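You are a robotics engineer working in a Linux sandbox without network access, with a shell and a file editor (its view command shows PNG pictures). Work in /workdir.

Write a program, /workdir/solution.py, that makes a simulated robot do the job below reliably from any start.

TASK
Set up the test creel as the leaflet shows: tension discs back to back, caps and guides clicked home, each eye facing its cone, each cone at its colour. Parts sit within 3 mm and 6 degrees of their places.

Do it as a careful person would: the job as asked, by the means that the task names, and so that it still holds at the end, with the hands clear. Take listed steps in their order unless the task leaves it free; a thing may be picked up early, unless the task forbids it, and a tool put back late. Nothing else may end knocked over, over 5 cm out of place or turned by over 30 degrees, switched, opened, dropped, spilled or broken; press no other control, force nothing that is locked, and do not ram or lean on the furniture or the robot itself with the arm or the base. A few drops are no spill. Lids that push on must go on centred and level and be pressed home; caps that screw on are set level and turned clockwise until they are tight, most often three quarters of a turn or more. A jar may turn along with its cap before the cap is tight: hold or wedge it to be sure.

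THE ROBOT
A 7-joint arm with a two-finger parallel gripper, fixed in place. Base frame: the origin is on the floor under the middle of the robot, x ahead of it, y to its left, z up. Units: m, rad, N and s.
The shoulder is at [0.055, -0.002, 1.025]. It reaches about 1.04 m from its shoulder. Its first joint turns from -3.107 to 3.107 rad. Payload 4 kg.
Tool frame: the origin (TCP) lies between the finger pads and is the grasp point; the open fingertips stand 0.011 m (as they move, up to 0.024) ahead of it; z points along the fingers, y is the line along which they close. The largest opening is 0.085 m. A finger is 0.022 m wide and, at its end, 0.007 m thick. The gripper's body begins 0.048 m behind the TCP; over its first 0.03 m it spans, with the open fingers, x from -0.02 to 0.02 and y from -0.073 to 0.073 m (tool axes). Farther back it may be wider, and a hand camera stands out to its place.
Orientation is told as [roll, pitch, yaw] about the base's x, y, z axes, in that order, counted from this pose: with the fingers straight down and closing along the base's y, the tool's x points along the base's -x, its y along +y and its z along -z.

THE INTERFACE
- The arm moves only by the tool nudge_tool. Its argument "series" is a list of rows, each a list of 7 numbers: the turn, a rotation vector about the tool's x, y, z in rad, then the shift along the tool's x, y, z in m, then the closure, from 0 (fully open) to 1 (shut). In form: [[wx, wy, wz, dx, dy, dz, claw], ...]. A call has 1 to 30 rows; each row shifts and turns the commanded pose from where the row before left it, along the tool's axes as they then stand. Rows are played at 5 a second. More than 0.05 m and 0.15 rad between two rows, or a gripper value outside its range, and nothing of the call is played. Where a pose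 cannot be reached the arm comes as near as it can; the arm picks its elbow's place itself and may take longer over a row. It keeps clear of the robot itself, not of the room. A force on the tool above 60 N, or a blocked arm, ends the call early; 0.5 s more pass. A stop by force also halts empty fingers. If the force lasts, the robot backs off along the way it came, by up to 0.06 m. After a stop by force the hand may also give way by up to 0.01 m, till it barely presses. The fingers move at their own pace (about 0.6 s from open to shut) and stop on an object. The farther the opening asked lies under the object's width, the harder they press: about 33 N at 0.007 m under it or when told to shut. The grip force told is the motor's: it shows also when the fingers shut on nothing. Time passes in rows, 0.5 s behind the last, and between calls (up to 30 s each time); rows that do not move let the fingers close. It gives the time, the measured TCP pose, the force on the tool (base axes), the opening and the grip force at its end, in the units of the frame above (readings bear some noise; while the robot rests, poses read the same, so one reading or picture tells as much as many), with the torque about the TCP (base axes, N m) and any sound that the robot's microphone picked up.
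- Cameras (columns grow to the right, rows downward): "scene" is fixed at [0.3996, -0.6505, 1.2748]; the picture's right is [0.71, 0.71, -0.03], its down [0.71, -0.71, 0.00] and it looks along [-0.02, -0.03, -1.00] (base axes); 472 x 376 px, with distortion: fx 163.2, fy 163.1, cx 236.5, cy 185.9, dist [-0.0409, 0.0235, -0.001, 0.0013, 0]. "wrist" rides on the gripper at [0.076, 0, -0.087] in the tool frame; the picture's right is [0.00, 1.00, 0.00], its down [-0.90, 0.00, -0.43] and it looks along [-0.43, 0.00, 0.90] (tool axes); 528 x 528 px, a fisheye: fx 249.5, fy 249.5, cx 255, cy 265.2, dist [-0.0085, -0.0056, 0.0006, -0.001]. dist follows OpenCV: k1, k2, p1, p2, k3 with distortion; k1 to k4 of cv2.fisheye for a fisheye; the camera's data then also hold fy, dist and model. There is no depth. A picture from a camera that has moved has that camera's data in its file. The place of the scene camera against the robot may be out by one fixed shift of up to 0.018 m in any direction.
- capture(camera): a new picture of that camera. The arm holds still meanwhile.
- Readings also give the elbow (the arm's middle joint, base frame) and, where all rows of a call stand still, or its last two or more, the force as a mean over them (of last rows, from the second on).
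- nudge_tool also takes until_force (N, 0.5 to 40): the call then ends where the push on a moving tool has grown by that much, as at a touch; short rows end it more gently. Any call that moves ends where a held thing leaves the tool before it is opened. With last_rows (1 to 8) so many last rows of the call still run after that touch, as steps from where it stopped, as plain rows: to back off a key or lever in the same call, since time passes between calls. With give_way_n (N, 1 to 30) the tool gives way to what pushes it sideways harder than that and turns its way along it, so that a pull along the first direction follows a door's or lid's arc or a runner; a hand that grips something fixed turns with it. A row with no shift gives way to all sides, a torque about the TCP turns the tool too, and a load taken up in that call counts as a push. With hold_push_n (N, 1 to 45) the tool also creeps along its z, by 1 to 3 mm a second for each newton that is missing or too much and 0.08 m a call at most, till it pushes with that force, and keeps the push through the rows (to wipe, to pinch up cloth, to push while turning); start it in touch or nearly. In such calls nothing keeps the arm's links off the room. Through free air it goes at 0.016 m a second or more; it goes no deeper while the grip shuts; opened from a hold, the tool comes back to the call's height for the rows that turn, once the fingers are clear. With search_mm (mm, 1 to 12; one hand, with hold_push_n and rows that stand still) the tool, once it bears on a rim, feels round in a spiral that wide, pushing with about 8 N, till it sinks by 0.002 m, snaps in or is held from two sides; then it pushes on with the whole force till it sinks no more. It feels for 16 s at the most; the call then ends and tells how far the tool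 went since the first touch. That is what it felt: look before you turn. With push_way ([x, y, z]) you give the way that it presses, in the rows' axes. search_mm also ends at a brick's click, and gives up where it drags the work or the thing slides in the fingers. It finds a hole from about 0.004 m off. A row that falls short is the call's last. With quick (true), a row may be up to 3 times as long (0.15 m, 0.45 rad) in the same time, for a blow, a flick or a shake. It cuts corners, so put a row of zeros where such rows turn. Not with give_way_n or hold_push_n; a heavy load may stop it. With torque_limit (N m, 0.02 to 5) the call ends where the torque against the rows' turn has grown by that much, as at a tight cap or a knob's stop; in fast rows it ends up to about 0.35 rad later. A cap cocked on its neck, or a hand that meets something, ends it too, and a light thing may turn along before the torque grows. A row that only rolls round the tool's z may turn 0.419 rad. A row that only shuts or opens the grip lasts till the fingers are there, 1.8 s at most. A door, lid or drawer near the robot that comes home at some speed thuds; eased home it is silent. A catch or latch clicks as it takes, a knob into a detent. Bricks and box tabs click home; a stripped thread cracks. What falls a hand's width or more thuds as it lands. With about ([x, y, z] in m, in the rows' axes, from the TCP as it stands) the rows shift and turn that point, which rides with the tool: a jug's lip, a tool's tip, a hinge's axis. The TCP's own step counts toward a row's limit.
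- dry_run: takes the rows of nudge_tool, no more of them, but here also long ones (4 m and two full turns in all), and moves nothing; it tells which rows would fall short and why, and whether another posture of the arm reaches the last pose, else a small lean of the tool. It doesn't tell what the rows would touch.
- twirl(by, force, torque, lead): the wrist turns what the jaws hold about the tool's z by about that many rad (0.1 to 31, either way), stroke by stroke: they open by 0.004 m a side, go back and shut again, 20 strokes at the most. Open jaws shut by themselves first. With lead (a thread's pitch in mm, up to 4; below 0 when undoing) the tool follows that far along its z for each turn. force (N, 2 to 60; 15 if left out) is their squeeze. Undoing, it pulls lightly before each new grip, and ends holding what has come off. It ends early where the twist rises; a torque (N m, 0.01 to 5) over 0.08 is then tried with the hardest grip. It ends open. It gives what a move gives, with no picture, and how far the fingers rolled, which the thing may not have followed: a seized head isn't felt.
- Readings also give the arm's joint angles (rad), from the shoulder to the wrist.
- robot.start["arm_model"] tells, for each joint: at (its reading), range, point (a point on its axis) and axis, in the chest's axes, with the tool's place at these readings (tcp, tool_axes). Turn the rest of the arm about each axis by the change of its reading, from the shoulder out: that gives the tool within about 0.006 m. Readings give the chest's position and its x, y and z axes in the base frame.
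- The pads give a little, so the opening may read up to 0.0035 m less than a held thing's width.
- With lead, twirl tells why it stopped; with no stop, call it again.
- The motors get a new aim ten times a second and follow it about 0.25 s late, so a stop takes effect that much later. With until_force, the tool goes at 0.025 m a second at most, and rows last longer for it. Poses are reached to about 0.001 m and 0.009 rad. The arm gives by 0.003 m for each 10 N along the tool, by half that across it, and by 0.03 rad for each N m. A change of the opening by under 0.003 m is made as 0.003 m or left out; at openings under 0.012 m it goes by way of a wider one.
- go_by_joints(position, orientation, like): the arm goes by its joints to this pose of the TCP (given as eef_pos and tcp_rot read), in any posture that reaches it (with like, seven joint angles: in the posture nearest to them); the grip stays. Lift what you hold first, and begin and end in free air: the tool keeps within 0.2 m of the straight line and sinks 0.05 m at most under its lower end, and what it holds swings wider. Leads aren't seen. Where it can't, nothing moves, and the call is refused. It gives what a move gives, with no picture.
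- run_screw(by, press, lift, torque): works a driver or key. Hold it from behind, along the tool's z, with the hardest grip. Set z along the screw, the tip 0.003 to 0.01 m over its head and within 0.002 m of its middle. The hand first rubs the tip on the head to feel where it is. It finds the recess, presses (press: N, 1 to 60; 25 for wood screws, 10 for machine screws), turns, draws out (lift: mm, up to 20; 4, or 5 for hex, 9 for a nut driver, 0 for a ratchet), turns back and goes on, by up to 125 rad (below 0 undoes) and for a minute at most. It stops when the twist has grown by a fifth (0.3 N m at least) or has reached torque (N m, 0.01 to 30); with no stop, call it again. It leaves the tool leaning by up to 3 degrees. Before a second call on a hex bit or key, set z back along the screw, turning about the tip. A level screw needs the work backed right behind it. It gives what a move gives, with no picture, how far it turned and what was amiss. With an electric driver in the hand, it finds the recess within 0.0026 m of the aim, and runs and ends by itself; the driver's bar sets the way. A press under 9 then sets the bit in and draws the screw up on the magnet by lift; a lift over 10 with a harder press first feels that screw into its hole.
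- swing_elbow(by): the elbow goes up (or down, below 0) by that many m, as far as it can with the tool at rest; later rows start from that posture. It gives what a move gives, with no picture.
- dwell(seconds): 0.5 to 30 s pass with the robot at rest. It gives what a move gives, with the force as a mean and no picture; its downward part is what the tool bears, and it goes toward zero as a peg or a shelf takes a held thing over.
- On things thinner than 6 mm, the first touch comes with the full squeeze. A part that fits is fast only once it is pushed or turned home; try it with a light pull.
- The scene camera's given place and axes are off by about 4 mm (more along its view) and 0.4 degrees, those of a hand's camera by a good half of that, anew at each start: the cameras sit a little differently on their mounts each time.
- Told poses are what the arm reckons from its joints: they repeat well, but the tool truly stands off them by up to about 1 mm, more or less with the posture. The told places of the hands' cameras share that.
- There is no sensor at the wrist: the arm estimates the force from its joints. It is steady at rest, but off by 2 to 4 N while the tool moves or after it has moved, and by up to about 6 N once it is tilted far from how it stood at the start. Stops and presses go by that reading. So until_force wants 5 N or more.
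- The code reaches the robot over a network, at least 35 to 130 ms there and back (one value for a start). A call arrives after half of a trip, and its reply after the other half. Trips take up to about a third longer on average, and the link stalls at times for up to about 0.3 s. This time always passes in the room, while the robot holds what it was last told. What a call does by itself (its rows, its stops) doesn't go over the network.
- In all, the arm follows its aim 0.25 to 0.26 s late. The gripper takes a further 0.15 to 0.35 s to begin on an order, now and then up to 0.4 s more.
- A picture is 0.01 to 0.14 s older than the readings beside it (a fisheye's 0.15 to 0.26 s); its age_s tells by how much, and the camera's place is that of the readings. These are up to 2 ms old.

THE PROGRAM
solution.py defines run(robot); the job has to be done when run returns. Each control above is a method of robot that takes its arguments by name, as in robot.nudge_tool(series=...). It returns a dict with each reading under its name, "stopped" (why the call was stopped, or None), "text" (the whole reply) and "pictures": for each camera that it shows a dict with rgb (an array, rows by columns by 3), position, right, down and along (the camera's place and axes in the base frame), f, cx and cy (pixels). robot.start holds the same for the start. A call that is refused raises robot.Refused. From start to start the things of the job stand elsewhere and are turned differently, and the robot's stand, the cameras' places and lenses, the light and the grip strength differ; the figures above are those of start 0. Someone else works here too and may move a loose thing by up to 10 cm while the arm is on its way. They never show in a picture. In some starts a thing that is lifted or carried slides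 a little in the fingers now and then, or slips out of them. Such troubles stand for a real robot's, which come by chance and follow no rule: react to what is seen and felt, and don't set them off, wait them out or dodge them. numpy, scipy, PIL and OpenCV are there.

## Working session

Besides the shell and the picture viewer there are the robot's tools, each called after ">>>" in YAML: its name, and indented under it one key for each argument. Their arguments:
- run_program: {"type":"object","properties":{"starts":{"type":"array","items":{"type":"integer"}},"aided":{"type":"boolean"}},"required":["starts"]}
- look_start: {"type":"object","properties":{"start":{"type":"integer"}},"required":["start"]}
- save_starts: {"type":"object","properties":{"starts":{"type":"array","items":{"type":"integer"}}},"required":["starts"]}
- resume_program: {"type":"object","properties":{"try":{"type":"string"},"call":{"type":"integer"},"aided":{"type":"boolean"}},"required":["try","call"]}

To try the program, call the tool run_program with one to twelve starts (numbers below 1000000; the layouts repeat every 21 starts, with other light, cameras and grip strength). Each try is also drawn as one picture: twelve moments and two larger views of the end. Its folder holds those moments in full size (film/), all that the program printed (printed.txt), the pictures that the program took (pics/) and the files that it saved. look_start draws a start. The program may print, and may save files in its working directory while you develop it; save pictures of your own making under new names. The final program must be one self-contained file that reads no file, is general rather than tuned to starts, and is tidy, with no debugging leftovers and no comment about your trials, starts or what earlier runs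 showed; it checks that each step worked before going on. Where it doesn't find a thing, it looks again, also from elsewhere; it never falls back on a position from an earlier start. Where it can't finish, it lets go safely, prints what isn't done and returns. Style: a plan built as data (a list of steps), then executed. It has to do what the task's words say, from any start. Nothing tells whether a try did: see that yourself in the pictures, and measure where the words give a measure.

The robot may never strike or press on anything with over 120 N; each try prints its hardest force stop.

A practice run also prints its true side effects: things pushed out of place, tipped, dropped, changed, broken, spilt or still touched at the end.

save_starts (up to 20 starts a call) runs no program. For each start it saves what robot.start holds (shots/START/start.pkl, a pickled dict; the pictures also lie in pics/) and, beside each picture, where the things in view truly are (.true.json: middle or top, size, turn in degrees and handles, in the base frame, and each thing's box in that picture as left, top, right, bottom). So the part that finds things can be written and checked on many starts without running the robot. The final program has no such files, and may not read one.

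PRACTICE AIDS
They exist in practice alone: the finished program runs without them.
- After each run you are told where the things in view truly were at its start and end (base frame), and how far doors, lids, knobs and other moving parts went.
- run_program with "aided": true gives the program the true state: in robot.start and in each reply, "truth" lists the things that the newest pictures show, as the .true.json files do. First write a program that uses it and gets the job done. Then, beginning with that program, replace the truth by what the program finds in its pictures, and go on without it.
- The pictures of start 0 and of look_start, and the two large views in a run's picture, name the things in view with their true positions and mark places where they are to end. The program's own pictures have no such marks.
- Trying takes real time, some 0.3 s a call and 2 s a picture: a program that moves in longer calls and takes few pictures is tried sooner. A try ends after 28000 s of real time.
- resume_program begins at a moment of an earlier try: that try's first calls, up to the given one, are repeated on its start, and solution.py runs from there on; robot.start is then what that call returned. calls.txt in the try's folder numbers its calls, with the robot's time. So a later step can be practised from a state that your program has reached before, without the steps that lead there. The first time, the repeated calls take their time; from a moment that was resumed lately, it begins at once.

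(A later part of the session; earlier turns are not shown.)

```bash
cd /workdir; ls; wc -l src/*; cat build.sh; cat src/a_head.py src/b_geom.py src/c_view.py
```

```text
build.sh
cam.py
d7.py
dev_drop.py
dev_probe.py
dev_rec.py
dev_survey.py
dev_survey_old.py
dv.py
ed.py
geo.pkl
geo.py
geo2.py
lib.py
lib0.py
m0.pkl
pics
runs
shots
sm.py
solution.py
src
src_v1
start0
t1.py
t10.py
t11.py
t12.py
t13.py
t14.py
t15.py
t2.py
t3.pkl
t3.py
t3r.py
t4.py
t5.py
t6.py
t7.py
t8.py
t9.py
tab.py
v
   51 src/a_head.py
  180 src/b_geom.py
  187 src/c_view.py
   79 src/d_creel.py
   79 src/e_parts.py
  325 src/f_find.py
  175 src/g_arm.py
  183 src/h_plan.py
   51 src/h_route.py
  138 src/i_choose.py
  363 src/j_work.py
 1811 total
#!/bin/bash
# usage: build.sh [dev extra files...]
cat src/[a-z]_*.py > lib.py
cat lib.py "$@" > solution.py
"""Sets up the test creel: discs, weights, caps, eye guides and cones, in the leaflet's order.

The hand camera does the measuring. It is calibrated on the creel itself; every part is found by fitting its outline
to the pictures, on the bench, again in the fingers, and a last time on its seat.
"""
from dataclasses import dataclass, field, replace
from functools import cached_property
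from itertools import product
from operator import itemgetter
from typing import NamedTuple

import cv2
import numpy as np
from scipy import ndimage
from scipy.optimize import least_squares, linear_sum_assignment
from scipy.spatial import cKDTree
from scipy.spatial.transform import Rotation

MM = 0.001
UP = np.array([0.0, 0.0, 1.0])
USUAL_BENCH_HEIGHT = 0.74       # only seeds the search; the height is then measured on the creel

# The creel, from the middle of its top: x along the rows, y toward the guide sockets, z up.
BOARD_HALF = np.array([0.155, 0.100])
BOARD_THICKNESS = 0.014
LEFT, MIDDLE, RIGHT = COLUMNS = (0.1, 0.0, -0.1)
SOCKET_ROW, POST_ROW, LABEL_ROW, PEG_ROW = 0.070, 0.012, -0.024, -0.062
SOCKET_TOP, SHOULDER_TOP, POST_TOP, PEG_TOP = 0.014, 0.016, 0.058, 0.065
BOSS_RADIUS = 0.0088
LABEL_HALF = np.array([0.0273, 0.0083])
CONE_COLOURS = ("yellow", "teal", "pink")

# Hue (middle and half range, in degrees) and least saturation, after white balance.
COLOURS = {"green": (152, 22, 0.12), "red": (358, 11, 0.48), "brass": (46, 11, 0.40), "wood": (33, 8, 0.30),
           "yellow": (51, 10, 0.35), "teal": (187, 13, 0.35), "pink": (338, 15, 0.14)}

first = itemgetter(0)


class Trouble(Exception):
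    """A step did not work out as planned."""


class Lost(Trouble):
    """A part is not where it should be."""

    def __init__(self, message, place=None):
        super().__init__(message)
        self.place = place                  # where it was last, if that is known


# ---------------------------------------------------------------------------------------------------- geometry

def turn(vector):
    return cv2.Rodrigues(np.asarray(vector, float))[0]


def turn_vector(rotation):
    return Rotation.from_matrix(rotation).as_rotvec()


def spin(angle):
    return turn(angle * UP)


def unit(vectors):
    return vectors / (np.linalg.norm(vectors, axis=-1, keepdims=True) + 1e-12)


def wrap(angle, period=2 * np.pi):
    return (angle + period / 2) % period - period / 2


def across(a, b):
    """Horizontal distance."""
    return np.linalg.norm(np.asarray(a)[..., :2] - np.asarray(b)[..., :2], axis=-1)


def passage(origins, ways, low, high):
    """How far along rays they enter and leave a box; one that misses it leaves first. Coordinates run down."""
    a, b = (low - origins) / (ways + 1e-12), (high - origins) / (ways + 1e-12)
    return np.minimum(a, b).max(0), np.maximum(a, b).min(0)


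@dataclass(frozen=True, eq=False)
class Pose:
    p: np.ndarray
    R: np.ndarray = field(default_factory=lambda: np.eye(3))

    def __call__(self, points):
        return np.asarray(points) @ self.R.T + self.p

    def __matmul__(self, other):
        return Pose(self(other.p), self.R @ other.R)

    def inverse(self):
        return Pose(-self.p @ self.R, self.R.T)

    def local(self, points):
        return (np.asarray(points) - self.p) @ self.R

    def shifted(self, by):
        return Pose(self.p + by, self.R)

    @property
    def yaw(self):
        return np.arctan2(self.R[1, 0], self.R[0, 0])


def circle(centre, radius, count, first=(1, 0, 0), second=(0, 1, 0)):
    """Edge samples of a circle: rows of point and tangent."""
    angle = np.linspace(0, 2 * np.pi, count, endpoint=False)[:, None]
    cos, sin = np.cos(angle), np.sin(angle)
    return np.hstack([centre + radius * (cos * first + sin * second), cos * second - sin * first])


def line(start, end, spacing):
    """Edge samples of a straight line: rows of point and tangent."""
    start, way = np.asarray(start, float), np.subtract(end, start)
    count = max(1, round(np.linalg.norm(way) / spacing))
    share = (np.arange(count)[:, None] + 0.5) / count
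    return np.hstack([start + share * way, np.tile(unit(way), (count, 1))])


def rectangle(centre, half, spacing):
    corners = [np.add(centre, [sx * half[0], sy * half[1], 0]) for sx, sy in ((1, 1), (-1, 1), (-1, -1), (1, -1))]
    return np.vstack([line(corners[i - 1], corners[i], spacing) for i in range(4)])


class Grid:
    """A level raster in a frame: columns grow with its x, rows with its y."""

    def __init__(self, frame, half, cell):
        self.frame, self.half, self.cell = frame, np.asarray(half, float), cell
        self.shape = tuple(np.ceil(2 * self.half[::-1] / cell - 1e-6).astype(int))

    def point(self, rows, columns):
        return self.frame(np.stack([columns, rows, 0 * rows], -1) * self.cell - [*self.half, 0])

    @property
    def points(self):
        return self.point(*np.indices(self.shape))

    def pixel(self, points):
        return (self.frame.local(points)[..., :2] + self.half) / self.cell

    def index(self, points):
        return tuple(self.pixel(points)[:, ::-1].round().astype(int).clip(0, np.subtract(self.shape, 1)).T)


# ---------------------------------------------------------------------------------------------------- the hand

FULL_OPENING = 0.085
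NOTHING_HELD = 0.003
FINGER_HALF_WIDTH = 0.011
UPPER_ARM, FOREARM = 0.421, 0.314
WRIST_BEND, WRIST_TWIST = 1.9, 2.75
WRIST_LENGTH = 0.31             # from the TCP back to the wrist's centre
WRIST_REACH = 0.715             # from the shoulder, with the elbow still a little bent
CAMERA_MOUNT = Pose(np.array([0.0757, 0.0, -0.087]), turn([0, -0.4447, 0]) @ spin(np.pi / 2))


def tip_ahead(opening):
    """How far the fingertips stand ahead of the TCP; they swing on links."""
    link = 0.05715
    return 0.0243 - link + np.sqrt(link ** 2 - (opening / 2 - 0.0056) ** 2)


def hand_boxes(opening):
    """The hand as boxes (low corner, high corner) in the tool frame; the two fingers come first."""
    tip, inner = tip_ahead(opening), opening / 2
    sided = [((-FINGER_HALF_WIDTH, inner, tip - 0.038), (FINGER_HALF_WIDTH, inner + 0.008, tip)),
             ((-0.008, inner + 0.007, tip - 0.040), (0.008, inner + 0.015, tip - 0.004)),
             ((-0.019, inner, tip - 0.062), (0.019, inner + 0.034, tip - 0.038)),
             ((-0.020, inner / 2, -0.085), (0.020, 0.066 + opening / 12, tip - 0.056))]
    boxes = []
    for (x0, y0, z0), (x1, y1, z1) in sided:
        boxes += [((x0, y0, z0), (x1, y1, z1)), ((x0, -y1, z0), (x1, -y0, z1))]
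    boxes += [((-0.020, -0.040, -0.085), (0.020, 0.040, -0.048)),       # palm
              ((-0.054, -0.045, -0.360), (0.042, 0.045, -0.082)),       # body and wrist
              ((0.040, -0.018, -0.125), (0.096, 0.018, -0.080)),        # camera
              ((0.040, -0.050, -0.190), (0.092, 0.050, -0.125))]        # sensor head
    return np.array(boxes)


@dataclass(frozen=True, eq=False)
class Hold:
    """A pose of the tool: the camera points to `yaw`, and `tilt` leans the fingertips that way."""
    p: np.ndarray
    yaw: float
    tilt: float = 0.0

    @cached_property
    def pose(self):
        return Pose(self.p, spin(self.yaw) @ turn([0, -self.tilt, 0]) @ np.diag([1.0, -1.0, -1.0]))

    def shifted(self, by):
        return replace(self, p=self.p + by)

    def at_height(self, z):
        return self.shifted((z - self.p[2]) * UP)

    def with_camera_at(self, point):
        return self.shifted(point - self.pose(CAMERA_MOUNT.p))

    def toward(self, other, share):
        return Hold(self.p + share * (other.p - self.p), self.yaw + share * (other.yaw - self.yaw),
                    self.tilt + share * (other.tilt - self.tilt))

    def gaps(self, opening, points):
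        """The least distance of these points from the fingers, and from the rest of the hand."""
        local = self.pose.local(points).astype(np.float32)
        local = local[(np.abs(local - [0.02, 0, -0.17]) < [0.115, 0.105, 0.225]).all(1)].T.copy()
        gaps = [np.maximum(low - local, local - high).max(0).min(initial=0.03)
                for low, high in hand_boxes(opening)[..., None]]
        return min(gaps[:4]), min(gaps[4:])

    def lows(self, opening):
        """The height of the lowest point of the fingers, and of the rest of the hand."""
        lows = self.p[2] + (hand_boxes(opening) * self.pose.R[2]).min(1).sum(1)
        return lows[:4].min(), lows[4:].min()

    def lift_over(self, opening, points, margins):
        """How far the hand has to rise to pass over the points with these margins."""
        origins, down, lift = self.pose.local(points).T.copy(), -self.pose.R[2, :, None], -np.inf
        for low, high in hand_boxes(opening)[..., None]:
            enter, leave = passage(origins, down, low - margins, high + margins)
            lift = leave[enter < leave].max(initial=lift)
        return lift


# ---------------------------------------------------------------------------------------------------- pictures

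def white_balance(rgb):
    """Channel gains that make the picture's many grey surfaces neutral and light."""
    pixels = rgb[::3, ::3].reshape(-1, 3).astype(np.float32)
    pixels = pixels[(pixels.min(1) > 70) & (pixels.max(1) < 245)]
    gains = np.ones(3, np.float32)
    for limit in (0.22, 0.12, 0.07):
        balanced = pixels * gains
        grey = pixels[np.ptp(balanced, axis=1) < limit * balanced.max(1)]
        if len(grey) > 100:
            gains = 1 / np.median(grey / grey.mean(1, keepdims=True), axis=0)
    return gains * np.float32(190 / np.percentile(pixels, 70))


def sample(image, pixels):
    """The image's values at fractional pixel places."""
    flat = np.asarray(pixels, np.float32).reshape(len(pixels), -1, 2)
    values = cv2.remap(image, flat, None, cv2.INTER_CUBIC, borderMode=cv2.BORDER_REPLICATE)
    return values.reshape(pixels.shape[:-1] + image.shape[2:])


def colour_mask(rgb, colour):
    hue, saturation, value = cv2.split(cv2.cvtColor(np.float32(rgb), cv2.COLOR_RGB2HSV))
    if colour == "black":
        return (value < 115) & (saturation * value < 24)
    if colour == "grey":
        return (value > 60) & (saturation < 0.14)
    middle, spread, least = COLOURS[colour]
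    return (np.abs(wrap(hue - middle, 360)) < spread) & (saturation > least) & (value > 25)


class View:
    """A picture with its camera. One of the hand camera also knows the tool's pose and the fingers' opening."""

    def __init__(self, picture, gains, opening=None, mount=np.zeros(6)):
        axes = np.array([picture[name] for name in ("right", "down", "along")], float)
        self.told = Pose(np.array(picture["position"], float), turn(turn_vector(axes.T)))
        self.opening, self.tool = opening, None if opening is None else self.told @ CAMERA_MOUNT.inverse()
        self.raw, self.gains = np.ascontiguousarray(picture["rgb"], np.uint8), gains
        self.focal = np.array([picture["f"], picture.get("fy", picture["f"])])
        self.centre = np.array([picture["cx"], picture["cy"]])
        self.dist = np.asarray(picture.get("dist", np.zeros(5)), float)
        self.fisheye = picture.get("model") == "fisheye"
        self.remount(mount)

    def remount(self, mount):
        """Corrects the camera's told place by a shift and a turn in its own axes."""
        self.position = self.told(mount[:3])
        self.axes = turn(mount[3:]) @ self.told.R.T

    def colours(self, pixels):
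        return sample(self.raw, pixels) * self.gains

    def mask(self, colour, window=np.s_[:, :]):
        return colour_mask(cv2.GaussianBlur(self.raw[window] * self.gains, (0, 0), 0.7), colour)

    def _stretch(self, angle):
        return np.polyval([*self.dist[3::-1], 1], angle ** 2)

    def project(self, points):
        x, y, z = np.moveaxis((points - self.position) @ self.axes.T, -1, 0)
        if self.fisheye:
            radius = np.hypot(x, y) + 1e-12
            angle = np.arctan2(radius, z)
            scale = angle * self._stretch(angle) / radius
            u, v = x * scale, y * scale
        else:
            k1, k2, p1, p2, k3 = self.dist
            x, y = x / np.maximum(z, 1e-3), y / np.maximum(z, 1e-3)
            r2 = x * x + y * y
            scale = 1 + r2 * (k1 + r2 * (k2 + r2 * k3))
            u = x * scale + 2 * p1 * x * y + p2 * (r2 + 2 * x * x)
            v = y * scale + 2 * p2 * x * y + p1 * (r2 + 2 * y * y)
        return np.stack([u, v], -1) * self.focal + self.centre

    def on_level(self, pixels, z):
        """Where the hand camera's rays through these pixels meet the level z."""
        flat = (pixels - self.centre) / self.focal
        angle = radius = np.linalg.norm(flat, axis=-1, keepdims=True)
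        for _ in range(4):
            angle = radius / self._stretch(angle)
        ray = np.concatenate([unit(flat) * np.sin(angle), np.cos(angle)], -1) @ self.axes
        return self.position + ray * (z - self.position[2]) / np.minimum(ray[..., 2:], -1e-3)

    def sees(self, points, margin=0.001):
        """Which points lie in the picture and are not hidden by the hand."""
        pixels = self.project(points)
        seen = unit(points - self.position) @ self.axes[2] > (0.52 if self.fisheye else 0.42)
        seen &= ((pixels > 3) & (pixels < np.array(self.raw.shape[1::-1]) - 4)).all(-1)
        if self.tool is not None:
            eye = self.tool.local(self.position)[:, None]
            ways = self.tool.local(points[seen]).T.copy() - eye
            free = np.ones(ways.shape[1], bool)
            for low, high in hand_boxes(self.opening)[:-2, ..., None]:
                enter, leave = passage(eye, ways, low - margin, high + margin)
                free &= np.maximum(enter, 0) > np.minimum(leave, 1)
            seen[seen] = free
        return seen

    def plan(self, grid):
        """The picture as laid on a level grid, and where it is valid."""
        bands = np.array_split(grid.points, 8)
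        return (np.vstack([np.uint8(self.colours(self.project(band).clip(-9, 999)).clip(0, 255)) for band in bands]),
                np.vstack([self.sees(band, 0.004) for band in bands]))

    def trace(self, edges):
        """Edge samples as pixels with their unit normals."""
        pixels = self.project(edges[:, :3])
        along = unit(self.project(edges[:, :3] + 1e-4 * edges[:, 3:]) - pixels)
        return pixels, along[:, ::-1] * [1, -1]

    def edge_match(self, pixels, normals):
        """For each pixel, from -1 to 1, how clearly an edge with this normal runs through it."""
        tangents = normals[:, ::-1] * [1, -1]
        a, b, c, d = (np.log(self.colours(pixels + step) + 40) for step in (normals, -normals, tangents, -tangents))
        crossing, running = ((a - b) ** 2).mean(-1), ((c - d) ** 2).mean(-1)
        return (crossing - 2 * running) / (crossing + 2 * running + 0.08 ** 2)

    def nearest_edges(self, pixels, normals, reach, signed=False):
        """For each pixel, the offset along its normal to the clearest edge within reach, and that edge's contrast.

        With `signed`, only edges count that turn whiter along the normal.
        """
        step, gap = 0.25, 6
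        offsets = np.arange(-reach - 1, reach + 1 + step / 2, step)
        profile = self.colours(pixels[:, None] + offsets[:, None] * normals[:, None])
        if signed:
            white = profile.min(2)
            contrast = (white[:, gap:] - white[:, :-gap]) / 150
        else:
            profile = np.log(profile + 40)
            contrast = np.sqrt(((profile[:, gap:] - profile[:, :-gap]) ** 2).mean(2))
        before, here, after = contrast[:, :-2], contrast[:, 1:-1], contrast[:, 2:]
        offsets = offsets[gap // 2 + 1:-gap // 2 - 1]
        peaks = np.where((here >= before) & (here > after), here, 0)
        pick = np.arange(len(pixels)), (peaks * np.exp(-0.5 * (offsets / (0.7 * reach)) ** 2)).argmax(1)
        bend = np.minimum(before[pick] - 2 * here[pick] + after[pick], -1e-9)
        return offsets[pick[1]] + step * np.clip(0.5 * (before[pick] - after[pick]) / bend, -1, 1), peaks[pick]


LEAST_CONTRAST = 0.05
EDGE_NOISE = 0.6                # px


def placed(edges, pose):
    return np.hstack([pose(edges[:, :3]), edges[:, 3:] @ pose.R.T])


def fit_edges(views, outline, arrange, spread, reaches, start=None, signed=False):
    """Finds the values that lay an outline on the edges in the pictures.

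    `arrange(values)` gives the outline's pose, `outline(view, pose)` its edge samples in that view. The values are
    expected within `spread` of zero. Returns them with the share of samples that met an edge.
    """
    spread = np.asarray(spread, float)
    scaled = np.zeros(len(spread)) if start is None else start / spread
    support = 0.0
    for reach in reaches:
        pose, matches, total = arrange(scaled * spread), [], 0
        for view in views:
            edges = outline(view, pose)
            edges = edges[view.sees(pose(edges[:, :3]))]
            if len(edges):
                pixels, normals = view.trace(placed(edges, pose))
                offsets, contrast = view.nearest_edges(pixels, normals, reach, signed)
                clear = contrast > LEAST_CONTRAST
                matches.append((view, edges[clear, :3], (pixels + offsets[:, None] * normals)[clear], normals[clear]))
                total += len(edges)
        if sum(len(match[1]) for match in matches) < 12:
            return scaled * spread, 0.0

        def misses(trial):
            moved = arrange(trial * spread)
            miss = np.concatenate([((view.project(moved(points)) - found) * normals).sum(1)
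                                   for view, points, found, normals in matches])
            return miss - miss.clip(-1, 1).mean() if signed else miss       # blur widens all white marks alike

        def residuals(trial):
            miss, soft = misses(trial), max(reach / 3, 0.5)
            return np.r_[np.sign(miss) * soft * np.sqrt(np.log1p((miss / soft) ** 2)) / EDGE_NOISE, trial]

        scaled = least_squares(residuals, scaled, method="lm", ftol=1e-4, max_nfev=12 * (len(spread) + 1)).x
        support = np.sum(np.abs(misses(scaled)) < 0.8) / total
    return scaled * spread, support
```

```bash
cd /workdir; cat src/d_creel.py src/e_parts.py
```

```text
# ---------------------------------------------------------------------------------------------------- the creel

def board_candidates(views, z):
    """Poses of green patches of the board's size, the likeliest first."""
    grid = Grid(Pose(z * UP), (1.1, 1.1), 0.005)
    green = np.zeros(grid.shape, np.float32)
    for view in views:
        rgb, valid = view.plan(grid)
        green += colour_mask(rgb, "green") & valid
    green = cv2.GaussianBlur(np.sqrt(green / len(views)), (0, 0), 1)
    around = Grid(Pose(0 * UP), (0.2201, 0.2201), grid.cell).points
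    best, best_angle = np.zeros((2, *grid.shape))
    for angle in np.radians(np.arange(0, 180, 3)):
        outside = (np.abs(around @ spin(angle))[..., :2] - BOARD_HALF).max(2)
        board, band = outside < 0, (outside > 0.01) & (outside < 0.04)
        score = cv2.filter2D(green, -1, board / board.sum() - 2.5 * band / band.sum())
        best_angle[score > best], best = angle, np.maximum(best, score)
    best[across(grid.points, 0 * UP) > 0.9] = 0
    found = []
    while best.max() > 0.2:
        peak = np.unravel_index(best.argmax(), best.shape)
        found.append(Pose(grid.point(*peak), spin(best_angle[peak])))
        best[across(grid.points, found[-1].p) < 0.2] = 0
    return found


def board_marks(sockets=COLUMNS):
    """Edges of the creel that are white on their inner side: the labels' borders and the tops of empty sockets."""
    labels = [rectangle([x, LABEL_ROW, 0], LABEL_HALF, 0.004) for x in COLUMNS]
    return np.vstack(labels + [circle([x, SOCKET_ROW, SOCKET_TOP], BOSS_RADIUS, 20) for x in sockets])


def nudged(pose, values):
    """The pose shifted by three values and turned about the vertical by a fourth."""
    return Pose(pose.p + values[:3], spin(values[3]) @ pose.R)


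def recognise_board(view, guess):
    """The creel's pose in one picture from above, or None if the green patch does not bear its marks."""
    rim, marks = rectangle(np.zeros(3), BOARD_HALF - 0.0005, 0.008), board_marks()
    values, _ = fit_edges([view], lambda *_: rim, lambda v: nudged(guess, v), (0.02, 0.02, 0.02, 0.1), (12, 8, 4, 2))
    fits = []
    for half_turn in (0, np.pi):
        rough = nudged(guess, values + [0, 0, 0, half_turn])
        fine, support = fit_edges([view], lambda *_: marks, lambda v: nudged(rough, v), (0.003, 0.003, 0.005, 0.02),
                                  (3, 2, 1.5), signed=True)
        fits.append((support, nudged(rough, fine)))
    support, board = max(fits, key=lambda fit: fit[0])
    return board if support > 0.55 else None


def calibrate(views, guess, mount, reaches):
    """Fits the creel's pose and the hand camera's mounting error together. Returns both, and the fit's support."""
    marks = board_marks()

    def arrange(values):
        for view in views:
            view.remount(values[4:])
        return nudged(guess, values)

    spread = (0.01, 0.01, 0.01, 0.03) + (0.003,) * 3 + (0.008,) * 3
    values, support = fit_edges(views, lambda *_: marks, arrange, spread, reaches, np.r_[np.zeros(4), mount], True)
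    return arrange(values), values[4:], support


def label_columns(views, board):
    """The column of each colour, read from the labels."""
    def share(colour, x):
        spots = board(line([x - 0.02, LABEL_ROW, 0], [x + 0.02, LABEL_ROW, 0], 0.002)[:, :3])
        found = 0
        for view in views:
            u, v = view.project(spots[view.sees(spots)]).round().astype(int).T
            found += view.mask(colour)[v, u].sum()
        return found

    _, order = linear_sum_assignment([[-share(colour, x) for x in COLUMNS] for colour in CONE_COLOURS])
    return {colour: COLUMNS[index] for colour, index in zip(CONE_COLOURS, order)}


# ---------------------------------------------------------------------------------------------------- the parts

@dataclass(frozen=True, eq=False)
class Kind:
    """A kind of part, standing on its base. Measures are in millimetres."""
    name: str
    colour: str
    profile: tuple              # corners (radius, height) of the section that is turned about its axis
    plate: tuple = None         # a flat plate on top of that: bottom, top, half width, half thickness
    eye: tuple = None           # the ring on both faces of the plate: height, radius

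    @cached_property
    def creases(self):
        edges = [circle(z * MM * UP, r * MM, int(np.clip(3.5 * r, 20, 48))) for r, z in self.profile if r > 0]
        if self.plate:
            z0, z1, wide, thick = np.multiply(self.plate, MM)
            edges += [rectangle(z * UP, (wide, thick), 2 * MM) for z in (z0, z1)]
            edges += [line([x, y, z0], [x, y, z1], 3 * MM) for x in (-wide, wide) for y in (-thick, thick)]
            edges += [circle(np.array([0, y, self.eye[0] * MM]), self.eye[1] * MM, 32, second=(0, 0, 1))
                      for y in (-thick, thick)]
        return np.vstack(edges)

    @cached_property
    def height(self):
        return self.creases[:, 2].max()

    @cached_property
    def radius(self):
        return self.creases[:, 0].max()

    @cached_property
    def walls(self):
        corners = np.multiply(self.profile, MM)
        return [(*a, *b) for a, b in zip(corners, corners[1:]) if b[1] - a[1] > 3.5 * MM]

    @cached_property
    def surface(self):
        rings = [circle((z0 + up * (z1 - z0)) * UP, r0 + up * (r1 - r0), 16)
                 for r0, z0, r1, z1 in self.walls for up in np.arange(0, 1, 0.01 / (z1 - z0))[1:]]
        return np.vstack([self.creases[::2], *rings])[:, :3]

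    @cached_property
    def section(self):
        """The profile less a thin skin, in cells of a tenth of a millimetre; rows are heights."""
        image = cv2.fillPoly(np.zeros((1100, 300), np.uint8), [np.int32(np.multiply(self.profile, 10) + [0, 10])], 1)
        return cv2.erode(image, np.ones((5, 5), np.uint8)) > 0

    def hides(self, points, eye, depth=None):
        """Which points the part hides from the eye; all in the part's frame."""
        steps = np.geomspace(0.8 * MM, depth or self.height + 2 * self.radius, 32)[:, None, None]
        x, y, z = np.moveaxis((points + steps * unit(eye - points)) / MM, -1, 0)
        inside = self.section[np.int32(10 * z + 10).clip(0, 1099), np.int32(10 * np.hypot(x, y)).clip(0, 299)]
        if self.plate:
            z0, z1, wide, thick = np.subtract(self.plate, 0.25)
            inside |= (z > z0) & (z < z1) & (np.abs(x) < wide) & (np.abs(y) < thick)
        return inside.any(0)

    def outline(self, view, pose):
        """The part's visible edge samples, in its own frame."""
        eye = pose.local(view.position)
        edges, bearing = [self.creases], np.arctan2(eye[1], eye[0])
        for r0, z0, r1, z1 in self.walls:
            cosine = (r0 + (r1 - r0) * (eye[2] - z0) / (z1 - z0)) / (np.hypot(*eye[:2]) + 1e-9)
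            if abs(cosine) < 0.8:
                for angle in bearing + np.arccos(cosine) * np.array([-1, 1]):
                    out = np.array([np.cos(angle), np.sin(angle), 0])
                    edges.append(line(r0 * out + z0 * UP, r1 * out + z1 * UP, 3 * MM))
        edges = np.vstack(edges)
        return edges[~self.hides(edges[:, :3], eye)]


DISC = Kind("tension disc", "grey", ((4.7, 0), (17, 0), (17, 9), (15.5, 9), (12.5, 1.5), (4.7, 1.5)))
WEIGHT = Kind("tension weight", "brass", ((5, 0), (11, 0), (11, 17), (5, 17)))
CAP = Kind("post cap", "red", ((4.5, 0), (9, 0), (9, 13), (6, 16), (0, 16), (0, 9)))
GUIDE = Kind("eye guide", "black", ((0, 0), (3.8, 0), (3.8, 12), (9, 12), (9, 17), (0, 17)), (17, 48, 11, 3.5), (35.5, 8))
CONE_PROFILE = ((7, 0), (25, 0), (25, 4), (23, 4), (16, 92), (10.5, 92), (10.5, 104), (7, 104))
CONES = {colour: Kind(colour + " cone", colour, CONE_PROFILE) for colour in CONE_COLOURS}
```

```bash
cd /workdir; cat src/f_find.py
```

```text
# ---------------------------------------------------------------------------------------------------- finding things

class Overhead:
    """A picture of the hand camera, redrawn as if it looked straight down."""

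    def __init__(self, view, bench):
        self.view, self.eye = view, view.position
        self.range = self.eye[2] - bench.p[2]
        self.grid = Grid(Pose(self.eye - self.range * UP, bench.R), [1.25 * self.range] * 2, self.range / 200)
        self.rgb, self.valid = view.plan(self.grid)

    def slope(self):
        grey = cv2.GaussianBlur(np.log(self.rgb.mean(2, np.float32) + 40), (0, 0), 0.6)
        return (cv2.Sobel(grey, -1, 1, 0) + 1j * cv2.Sobel(grey, -1, 0, 1)) / 8

    def scale(self, z):
        """How much larger than life things on this level are drawn."""
        return self.range / (self.eye[2] - z)

    def onto(self, grid, image):
        """Lays an image that belongs to this picture on a grid of any level."""
        scale = self.scale(grid.frame.p[2])
        corner = self.grid.pixel(self.eye + scale * (grid.point(0, 0) - self.eye))
        matrix = np.c_[np.eye(2) * scale * grid.cell / self.grid.cell, corner]
        return cv2.warpAffine(np.float32(image * self.valid), matrix, grid.shape[::-1],
                              flags=cv2.INTER_LINEAR | cv2.WARP_INVERSE_MAP)

    def rings(self, radius):
        """How well the edges round each place form a circle of this radius."""
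        reach = int(radius / self.grid.cell) + 3
        place = np.arange(-reach, reach + 1) + 1j * np.arange(-reach, reach + 1)[:, None]
        band = np.exp(-0.5 * ((np.abs(place) - radius / self.grid.cell) / 0.6) ** 2)
        kernel = band / band.sum() * np.exp(2j * np.angle(place))
        slope = self.slope()
        edges = np.tanh(np.abs(slope) / 0.04) * (slope / (np.abs(slope) + 1e-9)) ** 2
        return cv2.filter2D(edges.real, -1, kernel.real) + cv2.filter2D(edges.imag, -1, kernel.imag)

    def traces(self, kind):
        """What a part of this kind shows whichever way it lies: its colour, or just edges if it is grey."""
        return np.abs(self.slope()) > 0.03 if kind is DISC else colour_mask(self.rgb, kind.colour)


def agreement(overheads, grid, image):
    """For each cell of the grid, the mean of `image(overhead)` over the pictures that show it."""
    votes = sum(top.onto(grid, image(top)) for top in overheads)
    return votes / np.maximum(sum(top.onto(grid, 1) for top in overheads), 2.5)


def peaks(grid, score, apart, least):
    """The scores and places of a map's peaks, the highest first."""
    found = np.nonzero((score == ndimage.maximum_filter(score, round(2 * apart / grid.cell))) & (score > least))
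    return sorted(zip(score[found], grid.point(*found)), key=first, reverse=True)


def relief(top, other):
    """Points on the edges in one picture, placed in space by matching it with another from the same height."""
    base = top.grid.frame.local(other.eye)[:2] / top.grid.cell
    strength = np.abs((top.slope() * np.conj(complex(*unit(base)))).real)
    chosen = (strength > 0.025) & (strength > 0.8 * ndimage.maximum_filter(strength, 3))
    chosen = np.nonzero(chosen & ndimage.binary_erosion(top.valid, iterations=3))
    fixed, moving = (each.rgb * each.valid[..., None] for each in (top, other))
    scales, costs = np.arange(0.2, 3.0, 0.7 / np.linalg.norm(base)), []
    for scale in scales:
        moved = cv2.warpAffine(moving, np.c_[np.eye(2), base * scale], fixed.shape[1::-1])
        difference = cv2.cvtColor(cv2.absdiff(moved, fixed), cv2.COLOR_RGB2GRAY).clip(0, 40)
        costs.append(cv2.boxFilter(difference, cv2.CV_32F, (7, 7))[chosen])
    best, least = np.argmin(costs, 0), np.min(costs, 0)
    rival = np.where(np.abs(np.arange(len(scales))[:, None] - best) > 6, costs, np.inf).min(0)
    sure = (least < 0.65 * rival) & (least < 14)
    return top.eye + (top.grid.point(*chosen)[sure] - top.eye) / scales[best[sure], None]


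def standing_points(overheads, bench):
    """Points on whatever stands on the bench, where two pairs of pictures agree on them."""
    clouds = [relief(a, b) for a, b in zip(overheads, overheads[1:]) if abs(a.range - b.range) < 0.005]
    clouds = [cloud[cloud[:, 2] > bench.p[2] + 0.02] for cloud in clouds]
    points = np.vstack(clouds)
    points = points[sum(cKDTree(cloud).query(points)[0] < 0.006 for cloud in clouds) >= 2]
    return points[cKDTree(points).query_ball_point(points, 0.015, return_length=True) >= 8]


class Heights:
    """How high things stand on the bench, with the gaps between measured points filled in."""

    def __init__(self, points, bench):
        self.grid = Grid(bench, (0.8, 0.6), 7 * MM)
        self.image = np.zeros(self.grid.shape, np.float32)
        np.maximum.at(self.image, self.grid.index(points), points[:, 2])
        self.image = cv2.morphologyEx(self.image, cv2.MORPH_CLOSE, cv2.getStructuringElement(cv2.MORPH_ELLIPSE, (9, 9)))
        patches, _ = ndimage.label(self.image, np.ones((3, 3)))
        self.image *= np.bincount(patches.ravel())[patches] >= 14          # smaller patches are mismatches
        self.widened = cv2.dilate(self.image, None)

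    def covers(self, points):
        return self.widened[self.grid.index(points)] > points[:, 2]

    def tops(self):
        return np.dstack([self.grid.points[..., :2], self.image])[self.image > 0]

    def columns(self):
        tops = self.tops()
        points = np.vstack([tops - depth * UP for depth in np.arange(0, 0.4, 0.015)])
        return points[points[:, 2] > self.grid.frame.p[2]]


@dataclass(eq=False)
class Part:
    kind: Kind
    pose: Pose
    score: float = 1.0
    inspected: bool = False     # from close by and from several sides

    @property
    def middle(self):
        return self.pose(self.kind.height / 2 * UP)

    @property
    def surface(self):
        return self.pose(self.kind.surface)

    @property
    def level(self):
        """Whether it stands on one of its ends."""
        return abs(self.pose.R[2, 2]) > 0.99

    def moved(self, shift, twist):
        """Its pose after a shift and a turn about its middle."""
        return Pose(self.middle + shift, turn(twist)) @ self.pose.shifted(-self.middle)


def flipped(kind, pose):
    """The pose of a part that fills the same space the other way up."""
    return pose @ Pose(kind.height * UP, np.diag([1.0, -1.0, -1.0]))


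def resting(kind, rotation, spot):
    """The pose of a part, turned so, that rests on the spot's level with its middle over the spot."""
    middle = rotation @ (kind.height / 2 * UP)
    return Pose(spot - np.r_[middle[:2], (kind.surface @ rotation[2]).min()], rotation)


def colour_match(view, kind, pose):
    """How much more of the part's colour lies inside its silhouette than just round it."""
    pixels = view.project(pose(kind.creases[:, :3]))
    low = np.maximum(pixels.min(0).astype(int) - 8, 0)
    high = np.minimum(pixels.max(0).astype(int) + 9, view.raw.shape[1::-1])
    if (high <= low).any():
        return 0.0
    coloured = view.mask(kind.colour, np.s_[low[1]:high[1], low[0]:high[0]])
    inside = np.zeros(coloured.shape, np.uint8)
    cv2.fillConvexPoly(inside, cv2.convexHull(np.int32(16 * (pixels - low))), 1, shift=4)
    distance = cv2.distanceTransform(1 - inside, cv2.DIST_L2, 3)
    around = (distance > 2) & (distance < 7)
    return (coloured * inside).sum() / (inside.sum() + 1) - (coloured & around).sum() / (around.sum() + 1)


def edge_scores(view, kind, pose, shifts=np.zeros((1, 3))):
    """How well the part's outline lies on the picture's edges, for each of these small shifts."""
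    edges = placed(kind.outline(view, pose), pose)
    edges = edges[view.sees(edges[:, :3])]
    if len(edges) < 12:
        return np.zeros(len(shifts))
    (pixels, normals), middle = view.trace(edges), edges[:, :3].mean(0)
    return view.edge_match(pixels + (view.project(middle + shifts) - view.project(middle))[:, None], normals).mean(1)


def likeness(view, kind, pose):
    """From 0 to 1, how much the picture shows this part in this pose, by its edges and its colour."""
    score = max(0.0, edge_scores(view, kind, pose)[0])
    return score if kind is DISC else np.sqrt(score * max(0.0, colour_match(view, kind, pose)))


def typical(scores):
    """The mean over several pictures, less the worst third, where something may stand in the way."""
    return np.mean(np.sort(scores)[len(scores) // 3:])


def scored(views, kind, pose):
    return Part(kind, pose, typical([likeness(view, kind, pose) for view in views]))


def fit_part(views, kind, guesses, within):
    """The part that fits best `within` a distance across from one of the guessed poses."""
    step = min(np.linalg.norm(view.position - guesses[0].p) / view.focal[0] for view in views)
    shifts = Grid(Pose(0 * UP), (within, within), max(step, within / 8)).points.reshape(-1, 3)
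    scores = np.array([sum(edge_scores(view, kind, guess, shifts) for view in views) for guess in guesses])
    which, where = np.unravel_index(scores.argmax(), scores.shape)
    guess = guesses[which].shifted(shifts[where])
    spread = (3 * MM, 3 * MM, 0.5 * MM if len(views) > 1 else 1e-5, 1e-3 if Part(kind, guess).level and kind is not GUIDE else 0.2)
    pose = nudged(guess, fit_edges(views, kind.outline, lambda v: nudged(guess, v), spread, (2.5, 1.5))[0])
    return scored(views, kind, pose)


def hole_shade(view, disc):
    """How much darker than its surroundings a disc's hole is. Back up, the hole opens on the shade under the cup."""
    def brightness(radius, rise):
        ring = circle(disc.middle + rise * UP, radius, 24)[:, :3]
        return np.median(np.log(view.colours(view.project(ring)).mean(1) + 40))

    return brightness(24 * MM, -4.5 * MM) - brightness(1.5 * MM, 3.5 * MM)


def fit_disc(views, base, within):
    """The disc that lies on this spot, with the side up that the pictures show."""
    cup_up = fit_part(views, DISC, [Pose(base)], within)
    back_up = fit_part(views, DISC, [flipped(DISC, Pose(base))], within)
    shade = np.median([hole_shade(view, back_up) for view in views])
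    disc = back_up if shade + 2 * (back_up.score - cup_up.score) > 0.78 else cup_up
    disc.info = (cup_up.score, back_up.score, shade) #dev
    return disc


def spots(overheads, kind, grid):
    """The places on the grid's level that look like an upright part of this kind, the likeliest first."""
    if kind is DISC:
        score, least = agreement(overheads, grid, lambda top: top.rings(kind.radius * top.scale(grid.frame.p[2]))), 0.3
    else:
        share, size = agreement(overheads, grid, lambda top: top.traces(kind)), kind.radius / grid.cell
        near, far = (cv2.GaussianBlur(share ** 2, (0, 0), blur) for blur in (size / 2, 2 * size))
        score, least = near - far, 0.05
    return [spot for _, spot in peaks(grid, score, 1.2 * kind.radius, least)]


def new_spots(before, overheads, kind, area, half, vacant):
    """The `vacant` places that show traces of a part which were not there before, the likeliest first."""
    found = []
    for level in (0.008, 0.022, 0.04):
        grid = Grid(area.shifted(level * UP), half, 2 * MM)
        old, new = (agreement(each, grid, lambda top: top.traces(kind)) for each in (before, overheads))
        gain = (new - cv2.dilate(old, None) - 0.25).clip(0) * vacant(grid.points)
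        found += peaks(grid, cv2.GaussianBlur(gain, (0, 0), 0.7 * kind.radius / grid.cell), 0.03, 0.01)
    spots = []
    for _, spot in sorted(found, key=first, reverse=True):
        if all(across(spot, other) > 0.02 + kind.height / 2 for other in spots):
            spots.append(spot)
    return spots


def clear_views(overheads, point, above, heights):
    """The pictures that show a point with nothing in the way from this height up, the nearest first."""
    def clear(view):
        levels = np.arange(above, view.position[2], 0.008)[:, None]
        sight = point + (view.position - point) * (levels - point[2]) / (view.position[2] - point[2])
        return not heights.covers(sight).any() and view.sees(point[None], 0.012)[0]

    views = sorted((top.view for top in overheads), key=lambda view: np.linalg.norm(view.position - point))
    return [view for view in views[:12] if clear(view)][:5]


RACK_SEAT = 0.010


def find_upright(overheads, kind, area, half, heights, possible):
    """The parts of this kind that stand upright on `possible` spots within `half` of the middle of an area."""
    level = {DISC: DISC.height, GUIDE: RACK_SEAT + 0.6 * GUIDE.height}.get(kind, kind.height / 2)
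    leads = []
    for spot in filter(possible, spots(overheads, kind, Grid(area.shifted(level * UP), half, 2 * MM))):
        poses = standing_poses(kind, spot - level * UP)
        views = clear_views(overheads, spot, poses[0].p[2] + kind.height + 0.025, heights)
        if len(views) >= 2:
            promise = 1 if kind is DISC else typical([colour_match(view, kind, poses[0]) for view in views])
            leads += [(promise, poses, views)] * int(promise > 0.12)
    return [fit_disc(views, poses[0].p, 3 * MM) if kind is DISC else fit_part(views, kind, poses, 0.7 * kind.radius)
            for _, poses, views in sorted(leads, key=first, reverse=True)[:12]]


def refit(views, part, reaches=(3, 1.5)):
    """The part, fitted to several pictures with its whole pose free."""
    values, _ = fit_edges(views, part.kind.outline, lambda v: part.moved(v[:3], v[3:]), (3 * MM,) * 3 + (0.1,) * 3, reaches)
    return scored(views, part.kind, part.moved(values[:3], values[3:]))


def attitudes(kind):
    """Turns that cover the ways in which a fallen part may lie."""
    leans = {GUIDE: range(54, 130, 15), WEIGHT: range(0, 91, 15)}.get(kind, range(0, 181, 15))
    return [spin(way) @ turn([lean, 0, 0]) @ spin(roll) for lean in np.radians(leans)
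            for way in np.linspace(0, 2 * np.pi, max(1, round(24 * np.sin(lean))), endpoint=False)
            for roll in ((0, np.pi / 2) if kind is GUIDE else (0,))]


def fit_fallen(views, kind, spot):
    """The part that lies near this spot, whichever way."""
    guesses = [resting(kind, rotation, spot) for rotation in attitudes(kind)]
    if kind is not DISC:
        within = 4 * MM + kind.height / 3
        shifts = Grid(Pose(0 * UP), (within, within), within / 7).points.reshape(-1, 3)
        inner = 0.9 * kind.surface[::3] + 0.05 * kind.height * UP
        fill = np.zeros((len(guesses), len(shifts)))
        for view in views:
            mask = cv2.GaussianBlur(np.float32(view.mask(kind.colour)), (0, 0), 2)
            moves = view.project(spot + shifts) - view.project(spot)
            fill += [sample(mask, view.project(guess(inner)) + moves[:, None]).mean(1) for guess in guesses]
        guesses = [guess.shifted(shifts[best]) for guess, best in zip(guesses, fill.argmax(1))]
        guesses = sorted(guesses, key=lambda pose: -sum(colour_match(view, kind, pose) for view in views))
        guesses = guesses[:6 if kind.height > 0.06 else 30 if kind is GUIDE else 150]
    shifts = Grid(Pose(0 * UP), (3.6 * MM, 3.6 * MM), 1.2 * MM).points.reshape(-1, 3)
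    scores = np.array([sum(edge_scores(view, kind, guess, shifts) for view in views[:3]) for guess in guesses])
    reaches = (10, 6, 3, 1.5) if kind.height > 0.06 else (3, 2, 1.5)
    fits = [refit(views, Part(kind, guesses[i].shifted(shifts[scores[i].argmax()])), reaches)
            for i in np.argsort(-scores.max(1))[:5]]
    return max(fits, key=lambda part: part.score)


def fit_anyhow(views, kind, spot, floors):
    """The part near this spot. One that stands level on one of the floors is preferred."""
    floors = [np.r_[spot[:2], floor] for floor in floors]
    fallen = max((fit_fallen(views, kind, base) for base in floors), key=lambda part: part.score)
    fits = []
    for base in [*floors, *(np.r_[fallen.middle[:2], base[2]] for base in floors)]:
        if kind is DISC:
            fits.append(fit_disc(views, base, 8 * MM))
        else:
            fits.append(fit_part(views, kind, standing_poses(kind, base), kind.radius))
        if kind is CAP:
            fits.append(fit_part(views, kind, [flipped(CAP, Pose(base))], kind.radius))
    level = max(fits, key=lambda part: part.score)
    return level if level.score > fallen.score - 0.06 else fallen


def standing_poses(kind, base):
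    if kind is GUIDE:
        return [Pose(base + RACK_SEAT * UP, spin(yaw)) for yaw in np.radians(np.arange(0, 180, 15))]
    return [Pose(base)]
```

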